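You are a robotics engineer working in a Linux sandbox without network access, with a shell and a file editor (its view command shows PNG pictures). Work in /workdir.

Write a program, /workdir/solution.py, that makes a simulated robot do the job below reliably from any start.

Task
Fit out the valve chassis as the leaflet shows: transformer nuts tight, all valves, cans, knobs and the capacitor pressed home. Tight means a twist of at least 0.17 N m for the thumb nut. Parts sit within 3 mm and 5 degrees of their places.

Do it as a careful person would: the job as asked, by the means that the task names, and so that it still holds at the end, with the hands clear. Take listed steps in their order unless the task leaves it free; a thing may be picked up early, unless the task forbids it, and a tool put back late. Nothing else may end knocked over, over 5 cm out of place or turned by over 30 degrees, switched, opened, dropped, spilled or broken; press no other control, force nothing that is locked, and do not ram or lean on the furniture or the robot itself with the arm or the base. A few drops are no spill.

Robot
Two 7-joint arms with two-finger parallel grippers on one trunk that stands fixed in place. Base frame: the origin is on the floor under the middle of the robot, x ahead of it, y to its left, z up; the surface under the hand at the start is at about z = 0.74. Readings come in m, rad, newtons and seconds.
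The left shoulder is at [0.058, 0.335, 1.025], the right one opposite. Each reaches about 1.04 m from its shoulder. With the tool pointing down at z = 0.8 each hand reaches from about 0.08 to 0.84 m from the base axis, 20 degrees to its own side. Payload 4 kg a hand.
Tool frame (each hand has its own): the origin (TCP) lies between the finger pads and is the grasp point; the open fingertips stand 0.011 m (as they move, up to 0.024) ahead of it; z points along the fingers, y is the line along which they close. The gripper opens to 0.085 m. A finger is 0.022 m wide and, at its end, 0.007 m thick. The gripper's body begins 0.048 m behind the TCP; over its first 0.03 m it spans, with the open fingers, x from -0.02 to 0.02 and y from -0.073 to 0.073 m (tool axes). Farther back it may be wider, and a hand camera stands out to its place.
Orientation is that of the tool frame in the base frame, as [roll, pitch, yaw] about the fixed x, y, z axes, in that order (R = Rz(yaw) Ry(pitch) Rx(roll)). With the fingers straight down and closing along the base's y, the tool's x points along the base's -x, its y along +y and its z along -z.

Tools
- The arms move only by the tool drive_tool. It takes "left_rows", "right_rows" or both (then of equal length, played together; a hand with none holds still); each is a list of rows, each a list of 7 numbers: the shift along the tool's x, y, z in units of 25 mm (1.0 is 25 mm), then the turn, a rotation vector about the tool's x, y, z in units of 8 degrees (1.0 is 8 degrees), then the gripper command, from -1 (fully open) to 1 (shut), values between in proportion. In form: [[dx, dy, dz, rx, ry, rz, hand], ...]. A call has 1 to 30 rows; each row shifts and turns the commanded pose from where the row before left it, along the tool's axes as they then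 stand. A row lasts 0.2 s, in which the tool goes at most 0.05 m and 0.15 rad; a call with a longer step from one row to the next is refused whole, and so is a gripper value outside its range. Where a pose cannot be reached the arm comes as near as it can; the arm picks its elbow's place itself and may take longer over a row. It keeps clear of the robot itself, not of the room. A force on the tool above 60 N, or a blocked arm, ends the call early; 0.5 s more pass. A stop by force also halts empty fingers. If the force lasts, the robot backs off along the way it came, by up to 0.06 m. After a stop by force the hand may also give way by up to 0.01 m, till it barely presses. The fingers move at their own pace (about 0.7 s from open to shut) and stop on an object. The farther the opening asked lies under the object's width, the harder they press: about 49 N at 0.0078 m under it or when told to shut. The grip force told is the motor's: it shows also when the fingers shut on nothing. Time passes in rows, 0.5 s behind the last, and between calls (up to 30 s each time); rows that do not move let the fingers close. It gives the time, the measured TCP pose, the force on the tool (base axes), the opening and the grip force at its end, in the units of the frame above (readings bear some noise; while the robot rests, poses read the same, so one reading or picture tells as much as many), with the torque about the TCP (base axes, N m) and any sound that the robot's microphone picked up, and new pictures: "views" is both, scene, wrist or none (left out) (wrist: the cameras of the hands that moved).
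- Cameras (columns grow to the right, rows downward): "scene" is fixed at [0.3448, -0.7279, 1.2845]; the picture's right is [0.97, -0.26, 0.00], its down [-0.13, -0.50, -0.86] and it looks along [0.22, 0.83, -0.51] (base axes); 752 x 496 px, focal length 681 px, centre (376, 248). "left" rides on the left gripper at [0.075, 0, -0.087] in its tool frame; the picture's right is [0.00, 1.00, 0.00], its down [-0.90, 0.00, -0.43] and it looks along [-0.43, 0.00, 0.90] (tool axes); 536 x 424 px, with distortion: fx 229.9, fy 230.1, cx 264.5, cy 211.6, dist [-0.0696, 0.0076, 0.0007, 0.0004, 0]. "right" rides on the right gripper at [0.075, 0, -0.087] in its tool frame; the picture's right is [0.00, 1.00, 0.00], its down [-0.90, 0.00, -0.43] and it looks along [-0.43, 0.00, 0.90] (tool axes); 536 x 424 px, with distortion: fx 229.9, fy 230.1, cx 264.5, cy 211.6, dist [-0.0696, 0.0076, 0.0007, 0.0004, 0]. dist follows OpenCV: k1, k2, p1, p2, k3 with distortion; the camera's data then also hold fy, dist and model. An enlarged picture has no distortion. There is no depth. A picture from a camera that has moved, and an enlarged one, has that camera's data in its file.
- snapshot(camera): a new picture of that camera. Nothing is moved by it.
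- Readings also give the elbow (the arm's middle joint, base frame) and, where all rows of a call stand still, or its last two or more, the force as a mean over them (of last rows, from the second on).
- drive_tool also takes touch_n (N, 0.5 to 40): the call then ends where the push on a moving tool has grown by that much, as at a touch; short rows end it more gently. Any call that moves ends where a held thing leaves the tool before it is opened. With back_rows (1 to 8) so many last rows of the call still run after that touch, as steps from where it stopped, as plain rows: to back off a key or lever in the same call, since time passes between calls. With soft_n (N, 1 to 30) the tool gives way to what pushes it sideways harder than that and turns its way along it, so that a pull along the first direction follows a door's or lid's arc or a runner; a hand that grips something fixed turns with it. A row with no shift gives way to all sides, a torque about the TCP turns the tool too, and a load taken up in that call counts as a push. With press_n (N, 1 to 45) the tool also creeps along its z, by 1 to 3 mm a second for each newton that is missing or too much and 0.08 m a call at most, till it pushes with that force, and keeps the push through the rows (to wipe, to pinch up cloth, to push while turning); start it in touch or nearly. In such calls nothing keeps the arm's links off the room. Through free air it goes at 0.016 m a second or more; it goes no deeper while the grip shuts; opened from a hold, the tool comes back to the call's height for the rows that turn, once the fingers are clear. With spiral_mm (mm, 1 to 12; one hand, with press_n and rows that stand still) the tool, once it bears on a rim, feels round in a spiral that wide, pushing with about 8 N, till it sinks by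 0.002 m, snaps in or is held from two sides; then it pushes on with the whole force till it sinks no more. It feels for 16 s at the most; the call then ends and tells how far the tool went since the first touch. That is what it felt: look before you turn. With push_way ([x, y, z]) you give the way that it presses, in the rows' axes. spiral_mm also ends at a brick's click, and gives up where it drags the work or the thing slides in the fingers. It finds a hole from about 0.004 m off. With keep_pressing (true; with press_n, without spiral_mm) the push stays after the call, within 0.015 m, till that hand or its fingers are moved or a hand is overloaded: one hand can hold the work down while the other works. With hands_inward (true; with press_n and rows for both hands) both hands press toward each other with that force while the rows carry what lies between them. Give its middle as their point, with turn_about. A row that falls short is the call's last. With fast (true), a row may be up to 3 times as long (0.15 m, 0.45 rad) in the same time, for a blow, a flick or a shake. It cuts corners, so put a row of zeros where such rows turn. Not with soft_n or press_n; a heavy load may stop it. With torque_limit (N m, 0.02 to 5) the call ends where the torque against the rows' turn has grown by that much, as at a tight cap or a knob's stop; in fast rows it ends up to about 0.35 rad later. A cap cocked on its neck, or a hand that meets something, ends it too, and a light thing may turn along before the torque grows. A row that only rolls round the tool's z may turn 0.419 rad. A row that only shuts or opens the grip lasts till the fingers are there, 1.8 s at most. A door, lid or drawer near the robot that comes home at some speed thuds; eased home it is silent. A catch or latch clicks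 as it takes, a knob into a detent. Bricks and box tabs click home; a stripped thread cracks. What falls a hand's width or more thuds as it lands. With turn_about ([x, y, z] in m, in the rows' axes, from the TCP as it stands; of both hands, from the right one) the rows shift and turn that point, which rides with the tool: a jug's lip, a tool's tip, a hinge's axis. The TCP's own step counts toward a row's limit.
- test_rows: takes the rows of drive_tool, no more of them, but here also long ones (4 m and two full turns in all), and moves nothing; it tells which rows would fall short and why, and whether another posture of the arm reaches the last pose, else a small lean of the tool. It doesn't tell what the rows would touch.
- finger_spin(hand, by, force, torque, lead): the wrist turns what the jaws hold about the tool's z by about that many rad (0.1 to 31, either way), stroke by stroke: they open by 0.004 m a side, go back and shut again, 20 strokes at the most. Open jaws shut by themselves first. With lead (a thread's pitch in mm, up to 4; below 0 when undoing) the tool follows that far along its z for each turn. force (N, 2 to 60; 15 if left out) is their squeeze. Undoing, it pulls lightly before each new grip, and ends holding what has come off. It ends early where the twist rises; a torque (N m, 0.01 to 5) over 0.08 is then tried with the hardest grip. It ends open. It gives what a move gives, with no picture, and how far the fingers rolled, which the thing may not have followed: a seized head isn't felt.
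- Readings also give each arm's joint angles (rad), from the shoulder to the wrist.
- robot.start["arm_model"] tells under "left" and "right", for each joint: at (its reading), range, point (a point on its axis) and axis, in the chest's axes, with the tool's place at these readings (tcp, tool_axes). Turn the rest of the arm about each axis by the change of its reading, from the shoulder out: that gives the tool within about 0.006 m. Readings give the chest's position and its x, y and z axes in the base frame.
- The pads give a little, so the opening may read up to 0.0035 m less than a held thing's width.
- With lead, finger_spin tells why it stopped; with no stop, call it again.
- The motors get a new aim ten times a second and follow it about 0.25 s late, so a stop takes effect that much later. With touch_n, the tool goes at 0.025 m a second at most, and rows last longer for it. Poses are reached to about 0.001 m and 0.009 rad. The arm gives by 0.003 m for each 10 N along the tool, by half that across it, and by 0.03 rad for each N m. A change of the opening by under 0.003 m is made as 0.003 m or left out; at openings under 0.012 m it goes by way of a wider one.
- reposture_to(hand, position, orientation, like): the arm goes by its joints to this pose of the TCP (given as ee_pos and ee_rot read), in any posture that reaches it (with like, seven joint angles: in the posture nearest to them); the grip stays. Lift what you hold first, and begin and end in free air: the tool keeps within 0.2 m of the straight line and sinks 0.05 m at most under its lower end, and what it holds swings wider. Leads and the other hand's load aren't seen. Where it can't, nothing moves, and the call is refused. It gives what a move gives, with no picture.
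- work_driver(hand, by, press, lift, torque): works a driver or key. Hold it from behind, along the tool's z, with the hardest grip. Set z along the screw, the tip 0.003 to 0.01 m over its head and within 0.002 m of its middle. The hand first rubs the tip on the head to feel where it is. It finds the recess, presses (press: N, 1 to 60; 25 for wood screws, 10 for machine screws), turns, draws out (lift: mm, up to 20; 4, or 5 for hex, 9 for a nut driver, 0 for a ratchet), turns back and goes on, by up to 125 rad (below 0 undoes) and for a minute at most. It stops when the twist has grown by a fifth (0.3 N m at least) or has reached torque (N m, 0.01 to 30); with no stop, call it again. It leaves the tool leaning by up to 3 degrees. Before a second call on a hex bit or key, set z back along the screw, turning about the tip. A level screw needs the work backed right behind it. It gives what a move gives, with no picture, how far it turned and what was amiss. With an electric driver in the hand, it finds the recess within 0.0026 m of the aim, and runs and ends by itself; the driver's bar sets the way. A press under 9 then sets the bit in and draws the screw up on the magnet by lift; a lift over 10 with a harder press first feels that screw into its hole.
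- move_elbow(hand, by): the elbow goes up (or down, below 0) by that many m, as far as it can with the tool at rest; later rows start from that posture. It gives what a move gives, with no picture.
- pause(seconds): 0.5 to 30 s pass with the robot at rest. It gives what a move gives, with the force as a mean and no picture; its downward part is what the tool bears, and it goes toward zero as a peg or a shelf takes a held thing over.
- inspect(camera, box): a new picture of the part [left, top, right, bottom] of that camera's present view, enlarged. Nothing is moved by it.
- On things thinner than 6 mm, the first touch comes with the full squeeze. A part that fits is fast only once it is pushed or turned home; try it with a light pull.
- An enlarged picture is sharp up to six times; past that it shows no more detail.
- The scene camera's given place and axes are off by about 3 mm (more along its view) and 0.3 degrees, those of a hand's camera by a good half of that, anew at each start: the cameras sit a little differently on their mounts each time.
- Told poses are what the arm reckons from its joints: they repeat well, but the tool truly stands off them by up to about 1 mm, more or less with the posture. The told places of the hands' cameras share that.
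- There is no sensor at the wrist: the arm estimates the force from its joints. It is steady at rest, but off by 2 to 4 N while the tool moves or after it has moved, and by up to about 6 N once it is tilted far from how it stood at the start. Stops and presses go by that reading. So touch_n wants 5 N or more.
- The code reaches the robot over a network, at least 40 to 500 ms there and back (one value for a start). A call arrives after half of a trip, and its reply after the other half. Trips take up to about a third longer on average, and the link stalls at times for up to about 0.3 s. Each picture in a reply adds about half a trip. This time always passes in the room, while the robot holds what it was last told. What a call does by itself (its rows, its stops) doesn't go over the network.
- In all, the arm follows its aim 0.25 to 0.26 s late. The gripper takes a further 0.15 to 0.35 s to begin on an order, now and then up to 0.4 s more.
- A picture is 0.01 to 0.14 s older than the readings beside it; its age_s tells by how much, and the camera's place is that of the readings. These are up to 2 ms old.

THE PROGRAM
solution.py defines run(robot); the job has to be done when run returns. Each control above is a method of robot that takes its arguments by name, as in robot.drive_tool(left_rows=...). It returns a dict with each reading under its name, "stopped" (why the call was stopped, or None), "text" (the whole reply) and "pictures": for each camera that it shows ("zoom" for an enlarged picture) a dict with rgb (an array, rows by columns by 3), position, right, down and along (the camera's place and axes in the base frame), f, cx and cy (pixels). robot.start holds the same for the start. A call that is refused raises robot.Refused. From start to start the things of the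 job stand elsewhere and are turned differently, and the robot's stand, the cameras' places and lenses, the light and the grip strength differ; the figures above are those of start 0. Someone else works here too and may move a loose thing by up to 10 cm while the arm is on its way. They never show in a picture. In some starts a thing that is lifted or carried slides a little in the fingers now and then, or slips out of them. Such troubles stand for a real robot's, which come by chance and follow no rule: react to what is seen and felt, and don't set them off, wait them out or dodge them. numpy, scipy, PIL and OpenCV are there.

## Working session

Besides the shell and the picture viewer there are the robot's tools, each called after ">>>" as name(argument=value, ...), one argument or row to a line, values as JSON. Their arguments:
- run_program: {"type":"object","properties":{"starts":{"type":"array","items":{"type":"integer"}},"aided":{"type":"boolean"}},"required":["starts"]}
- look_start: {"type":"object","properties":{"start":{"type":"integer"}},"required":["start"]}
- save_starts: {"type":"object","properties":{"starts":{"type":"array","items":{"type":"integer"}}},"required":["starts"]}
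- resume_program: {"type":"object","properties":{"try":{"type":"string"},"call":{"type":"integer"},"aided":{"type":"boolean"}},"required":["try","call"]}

Start 0 reads:
time_s: 0.0
left_ee_pos: [0.4692, 0.2741, 1.043]
left_ee_rot: [-3.141, -0.002, -3.14]
left_force: [0.0, 0.0, 0.0]
left_wrist_torque: [0.0, 0.0, 0.0]
left_width: 0.0853
left_grip_force: 0.2
left_joint angles: [-0.295, 0.318, -0.585, 1.546, 0.178, 1.333, 2.833]
left_elbow: [0.18, 0.3731, 1.426]
right_ee_pos: [0.4307, -0.1603, 1.0749]
right_ee_rot: [3.141, 0.0, -3.141]
right_force: [0.0, 0.0, 0.0]
right_wrist_torque: [0.0, 0.0, 0.0]
right_width: 0.0853
right_grip_force: 0.1
right_joint angles: [-0.133, 0.319, -0.775, 1.478, 0.223, 1.435, 2.494]
right_elbow: [0.1861, -0.3541, 1.426]
chest position: [0.0001, 0.0001, 1.0249]
chest axes: [[1.0, 0.0, 0.0], [0.0, 1.0, 0.0], [0.0, 0.0, 1.0]]
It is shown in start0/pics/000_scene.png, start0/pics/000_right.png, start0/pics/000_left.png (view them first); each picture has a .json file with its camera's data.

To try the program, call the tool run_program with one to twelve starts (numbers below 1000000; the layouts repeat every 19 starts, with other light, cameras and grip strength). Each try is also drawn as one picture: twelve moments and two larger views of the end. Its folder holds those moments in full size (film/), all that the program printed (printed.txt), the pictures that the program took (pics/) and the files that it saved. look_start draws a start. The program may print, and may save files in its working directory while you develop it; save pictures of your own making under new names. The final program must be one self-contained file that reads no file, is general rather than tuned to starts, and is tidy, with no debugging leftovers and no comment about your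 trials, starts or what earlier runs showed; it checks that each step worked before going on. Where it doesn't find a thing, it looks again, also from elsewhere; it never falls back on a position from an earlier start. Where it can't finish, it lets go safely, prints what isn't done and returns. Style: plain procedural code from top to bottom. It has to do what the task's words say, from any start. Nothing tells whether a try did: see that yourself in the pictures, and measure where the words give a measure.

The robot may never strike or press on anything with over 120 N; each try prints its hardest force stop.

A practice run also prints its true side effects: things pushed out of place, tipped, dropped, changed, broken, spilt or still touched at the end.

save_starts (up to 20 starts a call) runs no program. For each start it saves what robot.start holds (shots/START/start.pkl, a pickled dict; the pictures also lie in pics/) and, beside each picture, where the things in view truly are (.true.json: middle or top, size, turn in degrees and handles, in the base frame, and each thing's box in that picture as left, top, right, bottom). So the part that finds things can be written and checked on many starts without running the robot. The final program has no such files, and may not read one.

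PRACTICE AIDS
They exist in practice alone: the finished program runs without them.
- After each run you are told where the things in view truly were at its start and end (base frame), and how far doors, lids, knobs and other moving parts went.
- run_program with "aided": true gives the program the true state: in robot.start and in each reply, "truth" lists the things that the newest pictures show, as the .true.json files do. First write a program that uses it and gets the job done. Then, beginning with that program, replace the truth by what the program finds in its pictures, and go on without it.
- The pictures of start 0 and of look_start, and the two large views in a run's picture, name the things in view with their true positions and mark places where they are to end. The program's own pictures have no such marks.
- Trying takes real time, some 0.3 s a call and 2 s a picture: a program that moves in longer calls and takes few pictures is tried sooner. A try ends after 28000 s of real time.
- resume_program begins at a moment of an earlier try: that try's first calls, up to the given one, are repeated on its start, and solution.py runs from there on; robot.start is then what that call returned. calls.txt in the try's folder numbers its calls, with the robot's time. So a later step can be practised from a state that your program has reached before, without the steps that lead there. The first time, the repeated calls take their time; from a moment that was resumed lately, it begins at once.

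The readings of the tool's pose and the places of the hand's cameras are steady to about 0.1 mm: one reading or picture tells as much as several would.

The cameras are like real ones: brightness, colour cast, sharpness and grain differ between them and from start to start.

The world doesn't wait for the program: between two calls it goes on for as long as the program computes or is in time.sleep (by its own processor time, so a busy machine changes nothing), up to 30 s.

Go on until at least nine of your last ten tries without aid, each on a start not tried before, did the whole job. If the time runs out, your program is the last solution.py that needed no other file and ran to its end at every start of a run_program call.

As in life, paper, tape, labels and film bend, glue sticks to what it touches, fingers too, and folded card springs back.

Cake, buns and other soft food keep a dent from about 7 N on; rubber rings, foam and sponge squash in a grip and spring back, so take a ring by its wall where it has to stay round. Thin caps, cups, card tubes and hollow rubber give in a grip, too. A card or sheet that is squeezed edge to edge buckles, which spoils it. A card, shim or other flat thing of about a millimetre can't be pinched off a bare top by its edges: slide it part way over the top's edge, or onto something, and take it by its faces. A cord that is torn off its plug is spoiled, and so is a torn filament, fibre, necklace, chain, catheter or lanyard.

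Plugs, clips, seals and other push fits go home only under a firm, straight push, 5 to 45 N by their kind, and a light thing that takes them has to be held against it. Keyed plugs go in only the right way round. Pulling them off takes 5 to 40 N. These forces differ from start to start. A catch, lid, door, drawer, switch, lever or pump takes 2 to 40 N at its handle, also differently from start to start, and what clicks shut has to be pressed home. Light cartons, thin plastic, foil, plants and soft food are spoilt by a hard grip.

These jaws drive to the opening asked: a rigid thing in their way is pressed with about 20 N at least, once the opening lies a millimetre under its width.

```bash
cd /workdir; ls -laR . | head -50; for f in start0/pics/*.json; do echo $f; cat $f; echo; done; nproc; python3 --version
```

```text
.:
total 16
drwxr-xr-x  4 agent agent 4096 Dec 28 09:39 .
drwxr-xr-x 22 root  root  4096 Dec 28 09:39 ..
drwxr-xr-x  2 agent agent 4096 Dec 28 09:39 pics
drwxr-xr-x  3 agent agent 4096 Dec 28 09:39 start0

./pics:
total 8
drwxr-xr-x 2 agent agent 4096 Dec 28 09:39 .
drwxr-xr-x 4 agent agent 4096 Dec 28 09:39 ..

./start0:
total 12
drwxr-xr-x 3 agent agent 4096 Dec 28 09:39 .
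drwxr-xr-x 4 agent agent 4096 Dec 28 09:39 ..
drwxr-xr-x 2 agent agent 4096 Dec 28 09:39 pics

./start0/pics:
total 1148
drwxr-xr-x 2 agent agent   4096 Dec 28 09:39 .
drwxr-xr-x 3 agent agent   4096 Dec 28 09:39 ..
-rw-r--r-- 1 agent agent    272 Jan  1  1970 000_left.json
-rw-r--r-- 1 agent agent 310979 Jan  1  1970 000_left.png
-rw-r--r-- 1 agent agent    276 Jan  1  1970 000_right.json
-rw-r--r-- 1 agent agent 324807 Jan  1  1970 000_right.png
-rw-r--r-- 1 agent agent    197 Jan  1  1970 000_scene.json
-rw-r--r-- 1 agent agent 514253 Jan  1  1970 000_scene.png
start0/pics/000_left.json
{"position": [0.3942, 0.2743, 1.13], "right": [0.0001, 1.0, -0.0007], "down": [0.9035, 0.0003, 0.4286], "along": [0.4286, -0.0006, -0.9035], "f": 229.9, "cx": 264.5, "cy": 211.6, "fy": 230.1, "dist": [-0.0696, 0.0076, 0.0007, 0.0004, 0], "model": "radial", "age_s": 0.044}
start0/pics/000_right.json
{"position": [0.3549, -0.1604, 1.1629], "right": [0.0016, 1.0, -0.0002], "down": [0.9027, -0.0014, 0.4303], "along": [0.4303, -0.0008, -0.9027], "f": 229.9, "cx": 264.5, "cy": 211.6, "fy": 230.1, "dist": [-0.0696, 0.0076, 0.0007, 0.0004, 0], "model": "radial", "age_s": 0.018}
start0/pics/000_scene.json
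{"position": [0.3448, -0.7279, 1.2845], "right": [0.9651, -0.262, 0.0], "down": [-0.1345, -0.4956, -0.8581], "along": [0.2248, 0.8281, -0.5135], "f": 681.4, "cx": 376.0, "cy": 248.0, "age_s": 0.05}
2
Python 3.13.15
```

View /workdir/start0/pics/000_scene.png

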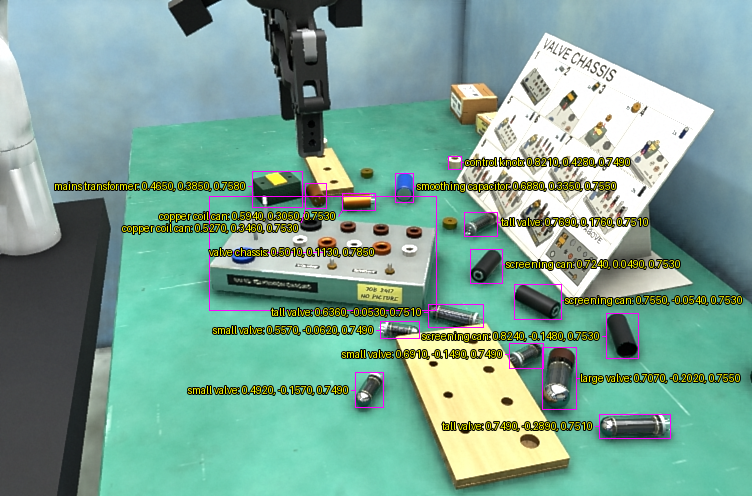

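View /workdir/start0/pics/000_right.png

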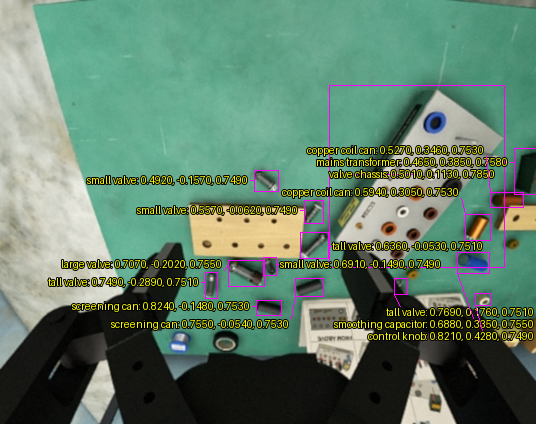

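View /workdir/start0/pics/000_left.png

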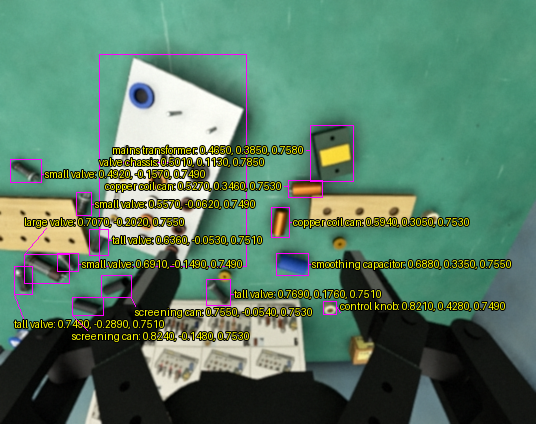

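>>> save_starts(
  starts=[0,1,2,3,4,5,6,7,8,9,10,11,12,13,14,15,16,17,18],
)

```text
shots/0: start.pkl, pics/000_scene.true.json, pics/000_right.true.json, pics/000_left.true.json
shots/1: start.pkl, pics/000_scene.true.json, pics/000_right.true.json, pics/000_left.true.json
shots/2: start.pkl, pics/000_scene.true.json, pics/000_right.true.json, pics/000_left.true.json
shots/3: start.pkl, pics/000_scene.true.json, pics/000_right.true.json, pics/000_left.true.json
shots/4: start.pkl, pics/000_scene.true.json, pics/000_right.true.json, pics/000_left.true.json
shots/5: start.pkl, pics/000_scene.true.json, pics/000_right.true.json, pics/000_left.true.json
shots/6: start.pkl, pics/000_scene.true.json, pics/000_right.true.json, pics/000_left.true.json
shots/7: start.pkl, pics/000_scene.true.json, pics/000_right.true.json, pics/000_left.true.json
shots/8: start.pkl, pics/000_scene.true.json, pics/000_right.true.json, pics/000_left.true.json
shots/9: start.pkl, pics/000_scene.true.json, pics/000_right.true.json, pics/000_left.true.json
shots/10: start.pkl, pics/000_scene.true.json, pics/000_right.true.json, pics/000_left.true.json
shots/11: start.pkl, pics/000_scene.true.json, pics/000_right.true.json, pics/000_left.true.json
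shots/12: start.pkl, pics/000_scene.true.json, pics/000_right.true.json, pics/000_left.true.json
shots/13: start.pkl, pics/000_scene.true.json, pics/000_right.true.json, pics/000_left.true.json
shots/14: start.pkl, pics/000_scene.true.json, pics/000_right.true.json, pics/000_left.true.json
shots/15: start.pkl, pics/000_scene.true.json, pics/000_right.true.json, pics/000_left.true.json
shots/16: start.pkl, pics/000_scene.true.json, pics/000_right.true.json, pics/000_left.true.json
shots/17: start.pkl, pics/000_scene.true.json, pics/000_right.true.json, pics/000_left.true.json
shots/18: start.pkl, pics/000_scene.true.json, pics/000_right.true.json, pics/000_left.true.json
```

```bash
cd /workdir; ls -R shots/0; python3 -c "
import json
d=json.load(open('shots/0/pics/000_scene.true.json'))
print(type(d))
for x in (d if isinstance(d,list) else d.items()): print(x)
import pickle
s=pickle.load(open('shots/0/start.pkl','rb'))
for k,v in s.items():
    if k!='pictures': print(k,v)
for k,v in s['pictures'].items(): print(k,{a:(b if a!='rgb' else b.shape) for a,b in v.items()})
"
```

```text
shots/0:
pics
start.pkl

shots/0/pics:
000_left.json
000_left.png
000_left.true.json
000_right.json
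000_right.png
000_right.true.json
000_scene.json
000_scene.png
000_scene.true.json
<class 'dict'>
('time_s', 0.0)
('things', [{'name': 'valve chassis', 'centre': [0.501, 0.113, 0.785], 'size': [0.3, 0.16, 0.091], 'yaw': -25.0, 'tilt': 0, 'foot_top_z': [0.74, 0.831], 'box': [209, 196, 436, 310]}, {'name': 'mains transformer', 'centre': [0.465, 0.385, 0.758], 'size': [0.052, 0.072, 0.037], 'yaw': 105.0, 'tilt': 0, 'foot_top_z': [0.74, 0.777], 'box': [252, 171, 302, 207]}, {'name': 'small valve', 'centre': [0.691, -0.149, 0.749], 'size': [0.019, 0.019, 0.051], 'yaw': -67.0, 'tilt': 91, 'foot_top_z': [0.736, 0.762], 'box': [509, 343, 543, 368]}, {'name': 'small valve', 'centre': [0.557, -0.062, 0.749], 'size': [0.019, 0.019, 0.051], 'yaw': -121.0, 'tilt': 90, 'foot_top_z': [0.739, 0.76], 'box': [380, 321, 419, 338]}, {'name': 'small valve', 'centre': [0.492, -0.157, 0.749], 'size': [0.019, 0.019, 0.051], 'yaw': 144.0, 'tilt': 91, 'foot_top_z': [0.736, 0.762], 'box': [355, 372, 383, 407]}, {'name': 'tall valve', 'centre': [0.636, -0.053, 0.751], 'size': [0.022, 0.022, 0.073], 'yaw': 53.0, 'tilt': 91, 'foot_top_z': [0.736, 0.765], 'box': [428, 304, 483, 327]}, {'name': 'tall valve', 'centre': [0.769, 0.176, 0.751], 'size': [0.022, 0.022, 0.073], 'yaw': -60.0, 'tilt': 90, 'foot_top_z': [0.739, 0.763], 'box': [464, 212, 497, 236]}, {'name': 'tall valve', 'centre': [0.749, -0.289, 0.751], 'size': [0.022, 0.022, 0.073], 'yaw': 79.0, 'tilt': 91, 'foot_top_z': [0.736, 0.765], 'box': [599, 414, 670, 438]}, {'name': 'large valve', 'centre': [0.707, -0.202, 0.755], 'size': [0.031, 0.031, 0.089], 'yaw': -34.0, 'tilt': 91, 'foot_top_z': [0.734, 0.776], 'box': [542, 347, 576, 409]}, {'name': 'copper coil can', 'centre': [0.594, 0.305, 0.753], 'size': [0.026, 0.026, 0.056], 'yaw': -7.0, 'tilt':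 90, 'foot_top_z': [0.74, 0.766], 'box': [342, 193, 375, 210]}, {'name': 'copper coil can', 'centre': [0.527, 0.346, 0.753], 'size': [0.026, 0.026, 0.056], 'yaw': -176.0, 'tilt': 90, 'foot_top_z': [0.737, 0.768], 'box': [305, 183, 326, 208]}, {'name': 'smoothing capacitor', 'centre': [0.688, 0.335, 0.755], 'size': [0.031, 0.031, 0.065], 'yaw': 72.0, 'tilt': 90, 'foot_top_z': [0.74, 0.771], 'box': [395, 173, 413, 202]}, {'name': 'screening can', 'centre': [0.755, -0.054, 0.753], 'size': [0.026, 0.026, 0.059], 'yaw': 115.0, 'tilt': 90, 'foot_top_z': [0.74, 0.766], 'box': [514, 284, 561, 319]}, {'name': 'screening can', 'centre': [0.824, -0.148, 0.753], 'size': [0.026, 0.026, 0.059], 'yaw': -110.0, 'tilt': 90, 'foot_top_z': [0.74, 0.766], 'box': [606, 313, 638, 358]}, {'name': 'screening can', 'centre': [0.724, 0.049, 0.753], 'size': [0.026, 0.026, 0.059], 'yaw': 45.0, 'tilt': 90, 'foot_top_z': [0.74, 0.766], 'box': [470, 249, 502, 283]}, {'name': 'control knob', 'centre': [0.821, 0.428, 0.749], 'size': [0.026, 0.026, 0.017], 'yaw': -37.0, 'tilt': 0, 'foot_top_z': [0.74, 0.757], 'box': [448, 156, 461, 169]}])
stopped None
text time_s: 0.0
left_ee_pos: [0.4692, 0.2741, 1.043]
left_ee_rot: [-3.141, -0.002, -3.14]
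left_force: [0.0, 0.0, 0.0]
left_wrist_torque: [0.0, 0.0, 0.0]
left_width: 0.0853
left_grip_force: 0.2
left_joint angles: [-0.295, 0.318, -0.585, 1.546, 0.178, 1.333, 2.833]
left_elbow: [0.18, 0.3731, 1.426]
right_ee_pos: [0.4307, -0.1603, 1.0749]
right_ee_rot: [3.141, 0.0, -3.141]
right_force: [0.0, 0.0, 0.0]
right_wrist_torque: [0.0, 0.0, 0.0]
right_width: 0.0853
right_grip_force: 0.1
right_joint angles: [-0.133, 0.319, -0.775, 1.478, 0.223, 1.435, 2.494]
right_elbow: [0.1861, -0.3541, 1.426]
chest position: [0.0001, 0.0001, 1.0249]
chest axes: [[1.0, 0.0, 0.0], [0.0, 1.0, 0.0], [0.0, 0.0, 1.0]]
time_s 0.0
left_ee_pos [0.4692, 0.2741, 1.043]
left_ee_rot [-3.141, -0.002, -3.14]
left_force [0.0, 0.0, 0.0]
left_wrist_torque [0.0, 0.0, 0.0]
left_width 0.0853
left_grip_force 0.2
left_joint angles [-0.295, 0.318, -0.585, 1.546, 0.178, 1.333, 2.833]
left_elbow [0.18, 0.3731, 1.426]
right_ee_pos [0.4307, -0.1603, 1.0749]
right_ee_rot [3.141, 0.0, -3.141]
right_force [0.0, 0.0, 0.0]
right_wrist_torque [0.0, 0.0, 0.0]
right_width 0.0853
right_grip_force 0.1
right_joint angles [-0.133, 0.319, -0.775, 1.478, 0.223, 1.435, 2.494]
right_elbow [0.1861, -0.3541, 1.426]
chest position [0.0001, 0.0001, 1.0249]
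chest axes [[1.0, 0.0, 0.0], [0.0, 1.0, 0.0], [0.0, 0.0, 1.0]]
arm_model {'left': {'at': [-0.29548, 0.31713, -0.58503, 1.54549, 0.17802, 1.33378, 2.8318], 'range': [[-3.05433, 3.05433], [-2.19911, 2.19911], [-3.05433, 3.05433], [0.03491, 2.53073], [-3.05433, 3.05433], [-2.04204, 2.04204], [-3.05433, 3.05433]], 'point': [[0.06, 0.33, -0.1284], [0.0584, 0.3351, 0.0], [0.1193, 0.3603, 0.1999], [0.1804, 0.3734, 0.4009], [0.3718, 0.3058, 0.3528], [0.4698, 0.2743, 0.3278], [0.4695, 0.2742, 0.1604]], 'axis': [[0.0, 0.0, -1.0], [-0.2912, 0.9567, 0.0], [0.2983, 0.0908, 0.9501], [0.2592, 0.9504, -0.1722], [0.9259, -0.2952, -0.2358], [0.3038, 0.9527, -0.0002], [-0.0011, 0.0002, -1.0]], 'slides': [False, False, False, False, False, False, False], 'tcp': [0.4694, 0.2742, 0.0183], 'tool_axes': [[-1.0, -0.0011, 0.0011], [-0.0011, 1.0, 0.0002], [-0.0011, 0.0002, -1.0]]}, 'right': {'at': [-0.1323, 0.31957, -0.7751, 1.47742, 0.22375, 1.43449, 2.49338], 'range': [[-3.05433, 3.05433], [-2.19911, 2.19911], [-3.05433, 3.05433], [0.03491, 2.53073], [-3.05433, 3.05433], [-2.04204, 2.04204], [-3.05433, 3.05433]], 'point': [[0.06, -0.33, -0.1284], [0.0593, -0.3353, 0.0], [0.124, -0.3504, 0.1997], [0.1859, -0.354, 0.4009], [0.347, -0.2244, 0.3741], [0.4306, -0.1609, 0.3598], [0.4306, -0.1607, 0.1924]], 'axis': [[0.0, 0.0, 1.0], [0.1319, 0.9913, 0.0], [-0.3114, 0.0414, -0.9494], [-0.5643, 0.7958, 0.2198], [-0.7903, -0.5977, 0.135], [-0.6032, 0.7976, 0.0], [-0.0008, -0.0005, 1.0]], 'slides': [False, False, False, False, False, False, False], 'tcp': [0.4307, -0.1606, 0.0503], 'tool_axes': [[-1.0, 0.0007, -0.0008], [0.0007, 1.0, 0.0005], [0.0008, 0.0005, -1.0]]}}
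scene {'position': array([ 0.3448, -0.7279,  1.2845]), 'right': array([ 0.9651, -0.262 ,  0.    ]), 'down': array([-0.1345, -0.4956, -0.8581]), 'along': array([ 0.2248,  0.8281, -0.5135]), 'f': 681.4, 'cx': 376.0, 'cy': 248.0, 'age_s': 0.05, 'rgb': (496, 752, 3)}
right {'position': array([ 0.3549, -0.1604,  1.1629]), 'right': array([ 1.6e-03,  1.0e+00, -2.0e-04]), 'down': array([ 0.9027, -0.0014,  0.4303]), 'along': array([ 4.303e-01, -8.000e-04, -9.027e-01]), 'f': 229.9, 'cx': 264.5, 'cy': 211.6, 'fy': 230.1, 'dist': array([-0.0696,  0.0076,  0.0007,  0.0004,  0.    ]), 'model': 'radial', 'age_s': 0.018, 'rgb': (424, 536, 3)}
left {'position': array([0.3942, 0.2743, 1.13  ]), 'right': array([ 1.e-04,  1.e+00, -7.e-04]), 'down': array([9.035e-01, 3.000e-04, 4.286e-01]), 'along': array([ 4.286e-01, -6.000e-04, -9.035e-01]), 'f': 229.9, 'cx': 264.5, 'cy': 211.6, 'fy': 230.1, 'dist': array([-0.0696,  0.0076,  0.0007,  0.0004,  0.    ]), 'model': 'radial', 'age_s': 0.044, 'rgb': (424, 536, 3)}
```

View /workdir/shots/0/pics/000_scene.png

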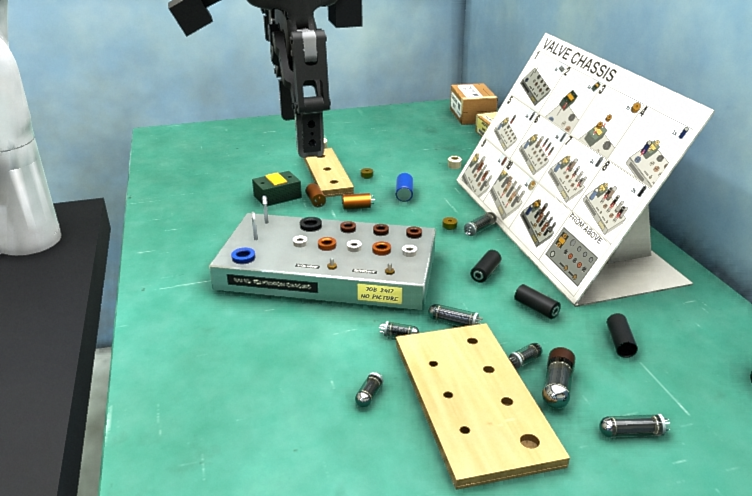

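```bash
cd /workdir; mkdir -p tmp; python3 -c "
from PIL import Image
for k,rng in enumerate([range(1,7),range(7,13),range(13,19)]):
    im=Image.new('RGB',(752*2,496*3))
    for j,i in enumerate(rng):
        im.paste(Image.open(f'shots/{i}/pics/000_scene.png'),((j%2)*752,(j//2)*496))
    im.save(f'tmp/m{k}.png')
"
```

```text
(no output)
```

View /workdir/tmp/m0.png

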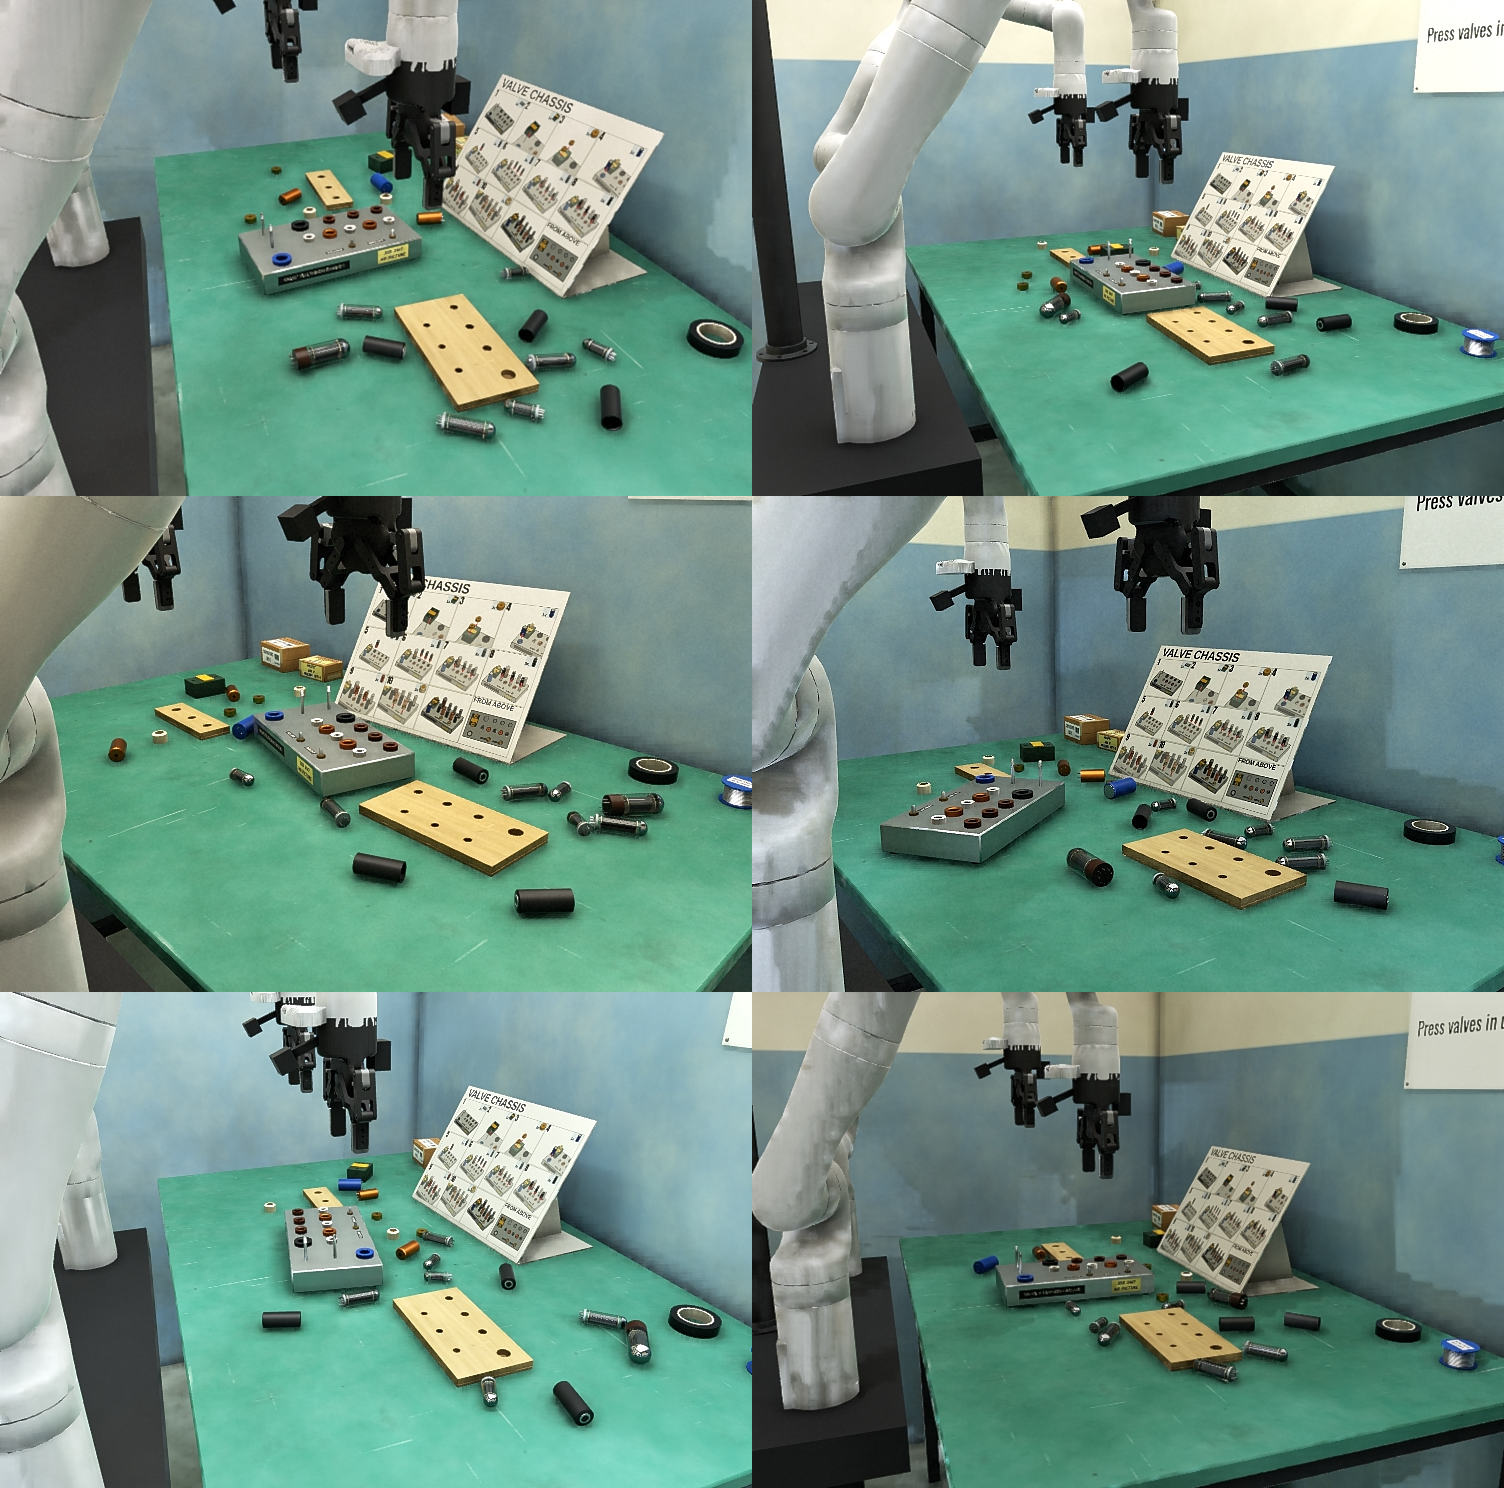

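View /workdir/tmp/m1.png

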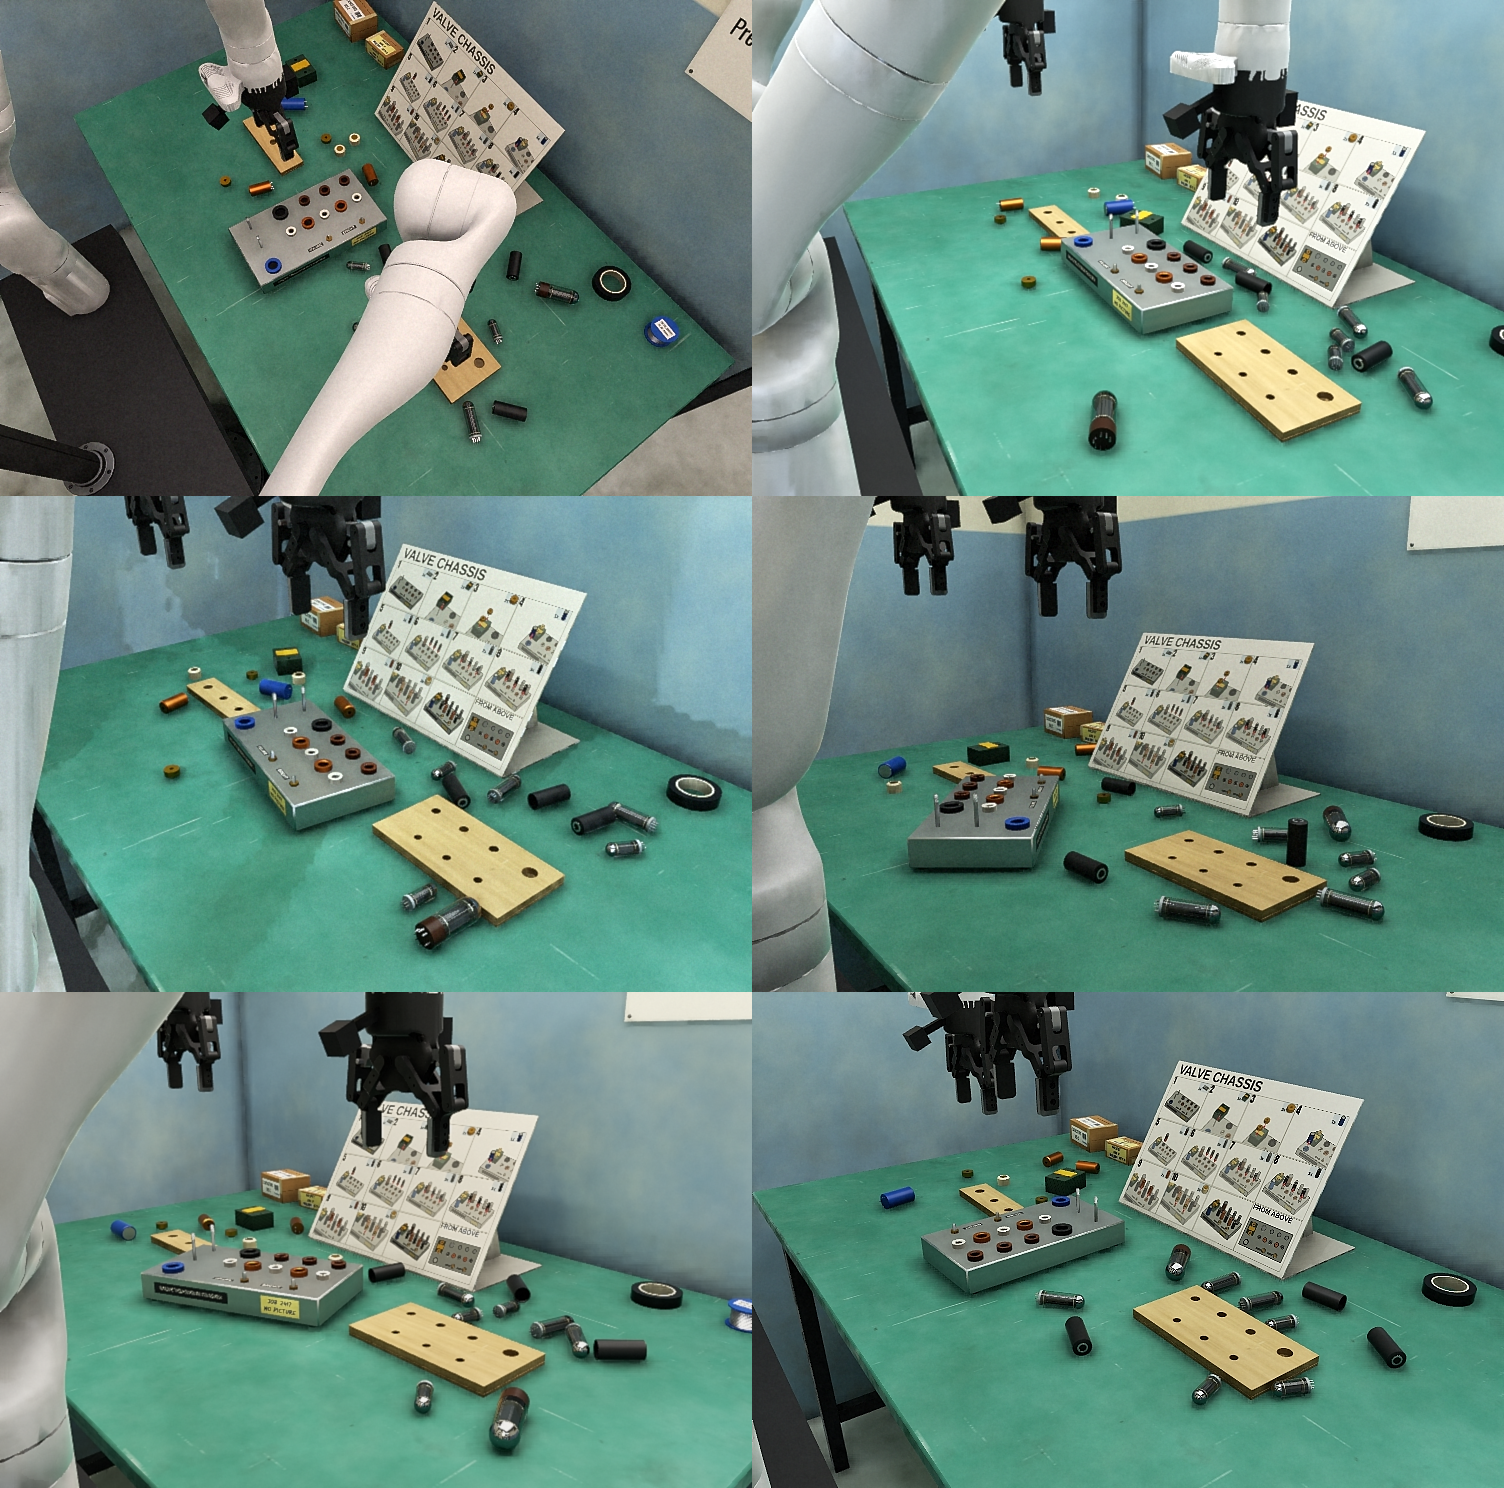

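View /workdir/tmp/m2.png

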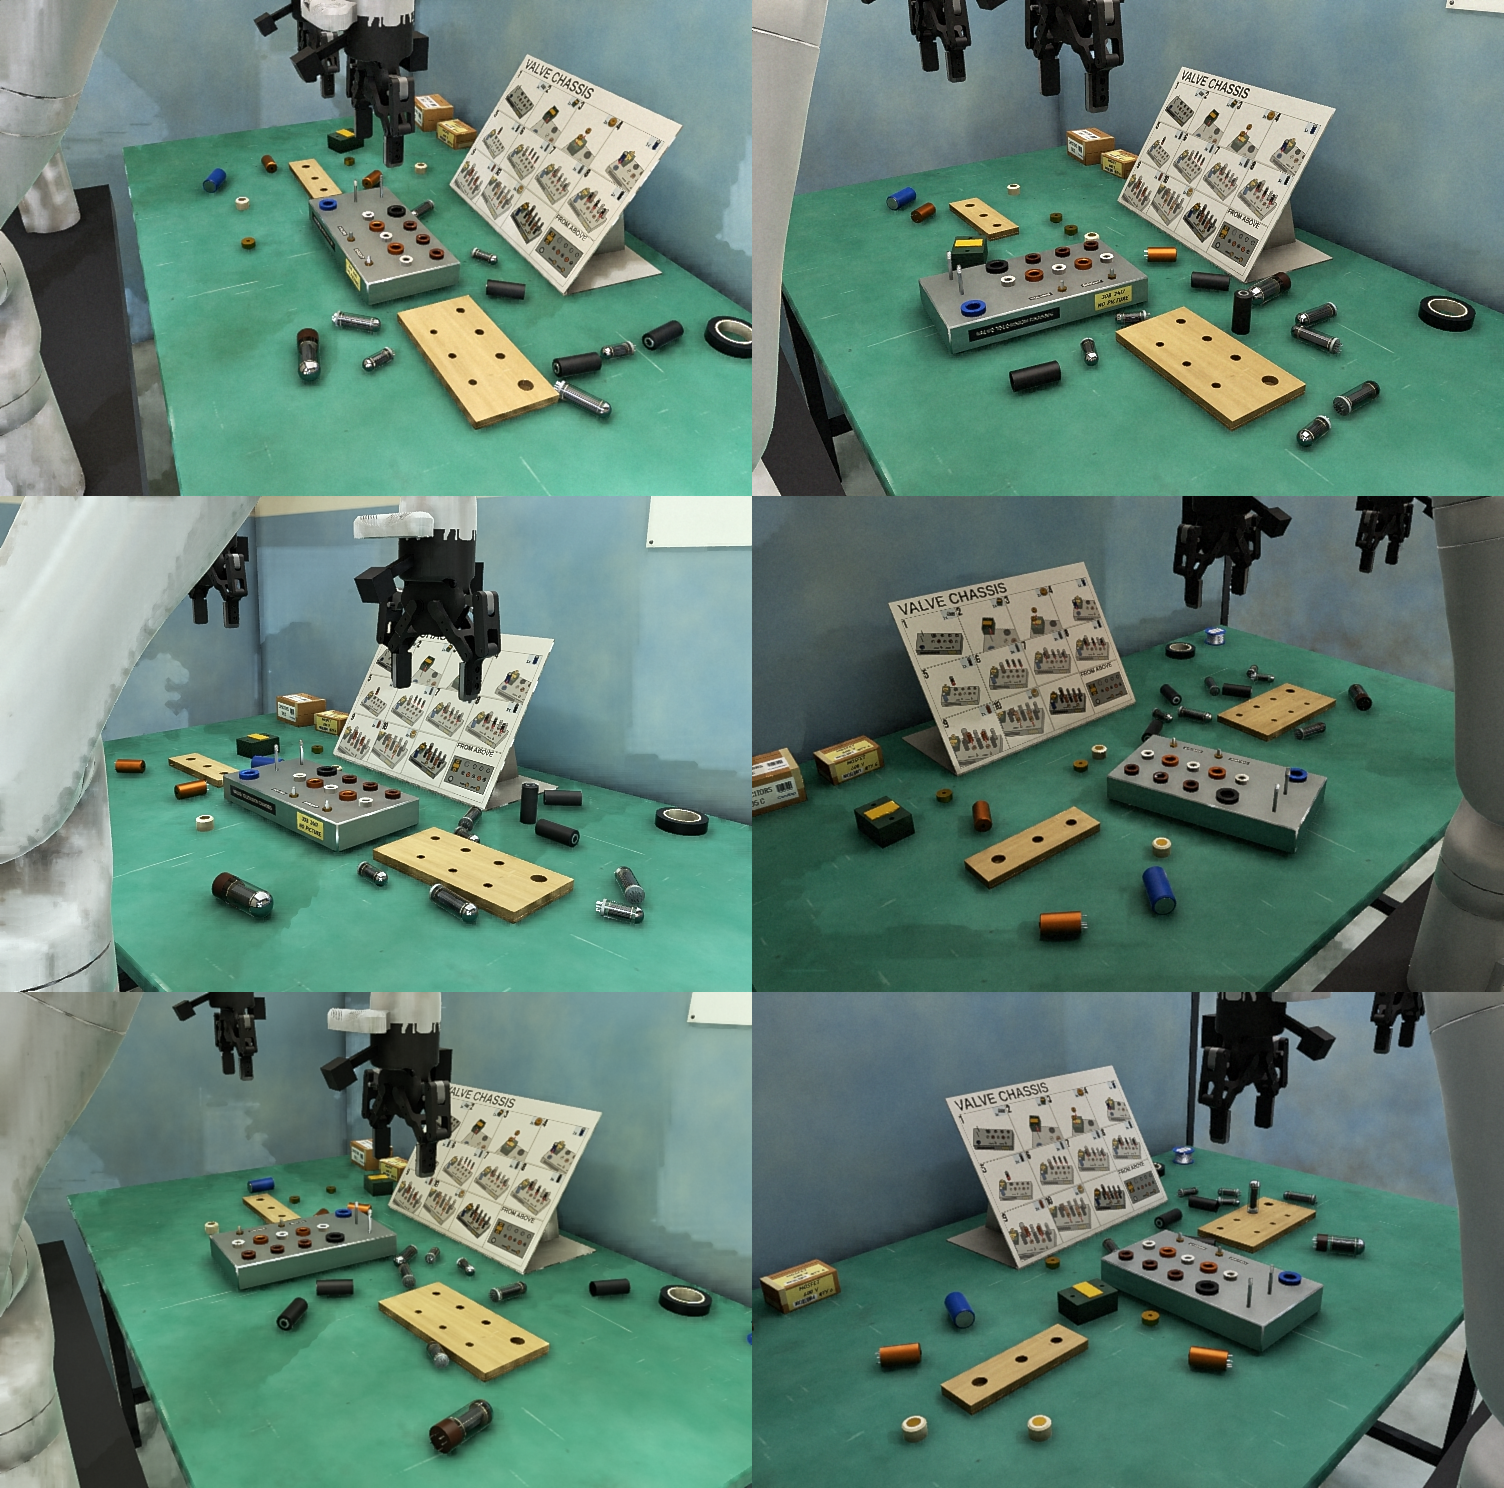

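```bash
cd /workdir; cat > tmp/truth.py <<'E'
import json,glob
def things(i):
    out={}
    for c in ('scene','left','right'):
        for t in json.load(open(f'/workdir/shots/{i}/pics/000_{c}.true.json'))['things']:
            out[(t['name'],tuple(t['centre']))]=t
    return sorted(out.values(),key=lambda t:t['name'])
E
python3 -c "
import sys; sys.path.insert(0,'tmp')
from truth import *
import collections,pickle
al=collections.defaultdict(list)
for i in range(19):
    T=things(i)
    s=pickle.load(open(f'shots/{i}/start.pkl','rb'))
    print(i,len(T),[ (t['centre'],t['yaw']) for t in T if t['name']=='valve chassis'], s['chest position'],s['left_ee_pos'],s['right_ee_pos'], s['pictures']['left']['f'], s['pictures']['right']['f'])
    for t in T: al[t['name']].append((i,t))
import numpy as np
for n,L in al.items():
    c=np.array([t['centre'] for i,t in L])
    print(n,len(L),c.min(0),c.max(0),set(tuple(t['size']) for i,t in L),collections.Counter(t['tilt'] for i,t in L), set(k for i,t in L for k in t))
"
```

```text
0 16 [([0.501, 0.113, 0.785], -25.0)] [0.0001, 0.0001, 1.0249] [0.4692, 0.2741, 1.043] [0.4307, -0.1603, 1.0749] 229.9 229.9
1 16 [([0.495, 0.169, 0.785], 6.0)] [0.0, -0.0, 1.0248] [0.4314, 0.1587, 1.0935] [0.5117, -0.1826, 1.027] 229.9 229.9
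2 16 [([0.59, 0.1, 0.785], -90.0)] [0.0001, 0.0001, 1.0248] [0.5428, 0.3155, 1.0033] [0.5094, -0.1899, 1.0223] 229.9 229.9
3 16 [([0.647, -0.003, 0.785], -106.0)] [-0.0002, -0.0001, 1.0248] [0.3748, 0.0318, 1.0335] [0.4476, -0.309, 1.0406] 229.9 229.9
4 16 [([0.432, 0.127, 0.785], -144.0)] [0.0001, -0.0001, 1.0248] [0.498, 0.215, 0.9963] [0.4738, -0.2664, 1.0702] 229.9 229.9
5 16 [([0.499, 0.186, 0.785], 80.0)] [-0.0001, -0.0002, 1.0247] [0.4763, 0.2624, 1.0673] [0.4468, -0.1086, 1.0564] 229.9 229.9
6 16 [([0.519, 0.024, 0.785], -3.0)] [-0.0, 0.0, 1.0248] [0.4457, 0.1118, 1.0846] [0.4859, -0.2431, 1.0254] 229.9 229.9
7 16 [([0.514, 0.19, 0.785], -3.0)] [0.0002, -0.0001, 1.0247] [0.4977, 0.2173, 1.0501] [0.5038, -0.2039, 1.0527] 229.9 229.9
8 16 [([0.59, 0.0, 0.785], -90.0)] [0.0001, -0.0001, 1.0249] [0.4911, 0.2338, 1.0442] [0.5394, -0.3193, 0.9954] 229.9 229.9
9 16 [([0.558, 0.105, 0.785], -99.0)] [0.0001, 0.0, 1.0246] [0.4162, 0.1955, 1.0865] [0.4239, -0.1793, 1.097] 229.9 229.9
10 16 [([0.467, 0.119, 0.785], 49.0)] [-0.0001, -0.0001, 1.025] [0.4164, 0.1953, 1.0962] [0.4423, -0.1246, 1.0721] 229.9 229.9
11 16 [([0.528, 0.115, 0.785], -65.0)] [0.0001, 0.0001, 1.0247] [0.498, 0.2149, 1.061] [0.4814, -0.2529, 1.026] 229.9 229.9
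12 16 [([0.572, 0.131, 0.785], -177.0)] [-0.0, 0.0002, 1.0248] [0.5189, 0.1629, 1.0003] [0.4255, -0.1729, 1.0817] 229.9 229.9
13 16 [([0.59, 0.0, 0.785], -90.0)] [0.0, -0.0001, 1.0249] [0.5309, 0.1155, 1.0141] [0.4934, -0.228, 1.0423] 229.9 229.9
14 16 [([0.498, 0.107, 0.785], -6.0)] [-0.0002, -0.0002, 1.0246] [0.4227, 0.1816, 1.0863] [0.4469, -0.1075, 1.0999] 229.9 229.9
15 16 [([0.593, 0.096, 0.785], -90.0)] [0.0001, -0.0, 1.025] [0.4996, 0.214, 1.0429] [0.4818, -0.2505, 1.0055] 229.9 229.9
16 16 [([0.478, 0.227, 0.785], 18.0)] [0.0001, -0.0001, 1.0248] [0.4857, 0.2435, 1.0723] [0.497, -0.2205, 1.0388] 229.9 229.9
17 16 [([0.533, 0.15, 0.785], 179.0)] [-0.0, 0.0001, 1.0249] [0.4733, 0.2677, 1.0639] [0.4954, -0.222, 1.0158] 229.9 229.9
18 16 [([0.558, -0.012, 0.785], -1.0)] [0.0, -0.0001, 1.0246] [0.4514, 0.0884, 1.0451] [0.4444, -0.3129, 1.099] 229.9 229.9
control knob 19 [0.405 0.009 0.749] [0.821 0.592 0.749] {(0.026, 0.026, 0.017)} Counter({0: 19}) {'tilt', 'box', 'centre', 'foot_top_z', 'size', 'yaw', 'name'}
copper coil can 38 [0.392 0.118 0.753] [0.883 0.577 0.753] {(0.026, 0.026, 0.056)} Counter({90: 38}) {'tilt', 'box', 'centre', 'foot_top_z', 'size', 'yaw', 'name'}
large valve 19 [ 0.342 -0.461  0.755] [0.853 0.023 0.755] {(0.031, 0.031, 0.089)} Counter({91: 19}) {'tilt', 'box', 'centre', 'foot_top_z', 'size', 'yaw', 'name'}
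mains transformer 19 [0.465 0.139 0.758] [0.856 0.637 0.758] {(0.052, 0.072, 0.037)} Counter({0: 19}) {'tilt', 'box', 'centre', 'foot_top_z', 'size', 'yaw', 'name'}
screening can 57 [ 0.353 -0.504  0.753] [0.914 0.153 0.769] {(0.026, 0.026, 0.059)} Counter({90: 54, 0: 3}) {'tilt', 'box', 'centre', 'foot_top_z', 'size', 'yaw', 'name'}
small valve 57 [ 0.414 -0.434  0.749] [0.853 0.077 0.749] {(0.019, 0.019, 0.051)} Counter({91: 56, 90: 1}) {'tilt', 'box', 'centre', 'foot_top_z', 'size', 'yaw', 'name'}
smoothing capacitor 19 [0.371 0.149 0.755] [0.785 0.631 0.756] {(0.031, 0.031, 0.065)} Counter({90: 19}) {'tilt', 'box', 'centre', 'foot_top_z', 'size', 'yaw', 'name'}
tall valve 57 [ 0.479 -0.482  0.751] [0.838 0.176 0.785] {(0.022, 0.022, 0.073)} Counter({91: 54, 90: 2, 0: 1}) {'tilt', 'box', 'centre', 'foot_top_z', 'size', 'yaw', 'name'}
valve chassis 19 [ 0.432 -0.012  0.785] [0.647 0.227 0.785] {(0.3, 0.16, 0.091)} Counter({0: 19}) {'tilt', 'box', 'centre', 'foot_top_z', 'size', 'yaw', 'name'}
```

```bash
cd /workdir; cat > tmp/base.py <<'E'
import numpy as np, cv2
from scipy.spatial.transform import Rotation as Rot

CAM_AT = np.array([0.075, 0.0, -0.087])
DOWN = np.array([[-1.0,0,0],[0,1,0],[0,0,-1]])
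S = {}

def unit(v):
    v=np.asarray(v,float); return v/np.linalg.norm(v)
def rotv(v): return Rot.from_rotvec(np.asarray(v,float)).as_matrix()
def rz(a): return rotv([0,0,a])
def note(r):
    S['last']=r
    return r
def pose(h):
    r=S['last']
    return np.array(r[h+'_ee_pos']), Rot.from_euler('xyz',r[h+'_ee_rot']).as_matrix()
def gcmd(w): return float(np.clip(1-2*w/0.085,-1,1))
def rows_to(p0,R0,p1,R1,g,step=0.045,turn=0.14):
    rv=Rot.from_matrix(R0.T@R1).as_rotvec()
    n=int(max(1,np.ceil(np.linalg.norm(p1-p0)/step),np.ceil(np.linalg.norm(rv)/turn)))
    rows=[];R=R0
    for i in range(n):
        d=R.T@(p1-p0)/n
        rows.append(list(d/0.025)+list(rv/n/np.radians(8))+[g])
        R=R@rotv(rv/n)
    return [[float(x) for x in r] for r in rows]
def move(robot,h,p,R,g=-1,step=0.045,**kw):
    p0,R0=pose(h)
    rows=rows_to(p0,R0,np.array(p,float),R,g,step)
    for i in range(0,len(rows),30):
        r=note(robot.drive_tool(**{h+'_rows':rows[i:i+30]},views='none',**kw))
        if r['stopped']: print('STOP',r['stopped']); break
    return r
def save(pic,name):
    import pickle
    cv2.imwrite(name+'.png',pic['rgb'][:,:,::-1])
    pickle.dump(pic,open(name+'.pkl','wb'))
E
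cat tmp/base.py > solution.py; cat >> solution.py <<'E'
def run(robot):
    import os,time
    print(os.getcwd())
    note(robot.start)
    print(robot.start.get('truth'))
    # camera looks toward +x with tool pitched forward
    R=rotv([0,-np.radians(35),0])@DOWN
    r=move(robot,'left',[0.45,0.45,1.1],DOWN)
    print(r['text'])
    R=rotv([0,-np.radians(15),0])@rz(np.pi)@DOWN
    R=rotv([0,-np.radians(55),0])@DOWN
    r=move(robot,'right',[0.70,0.08,1.08],R)
    print(r['text'])
    r=robot.snapshot(camera='right'); print(r.keys()); print(r['text'])
    save(r['pictures']['right'],'a')
    r=robot.inspect(camera='right',box=[134,50,402,262]); print(r['text']); print({k:(v if k!='rgb' else v.shape) for k,v in r['pictures']['zoom'].items()})
    r=robot.inspect(camera='scene',box=[450,20,720,310]); print(r['text']); print({k:(v if k!='rgb' else v.shape) for k,v in r['pictures']['zoom'].items()})
E
```

```text
(no output)
```

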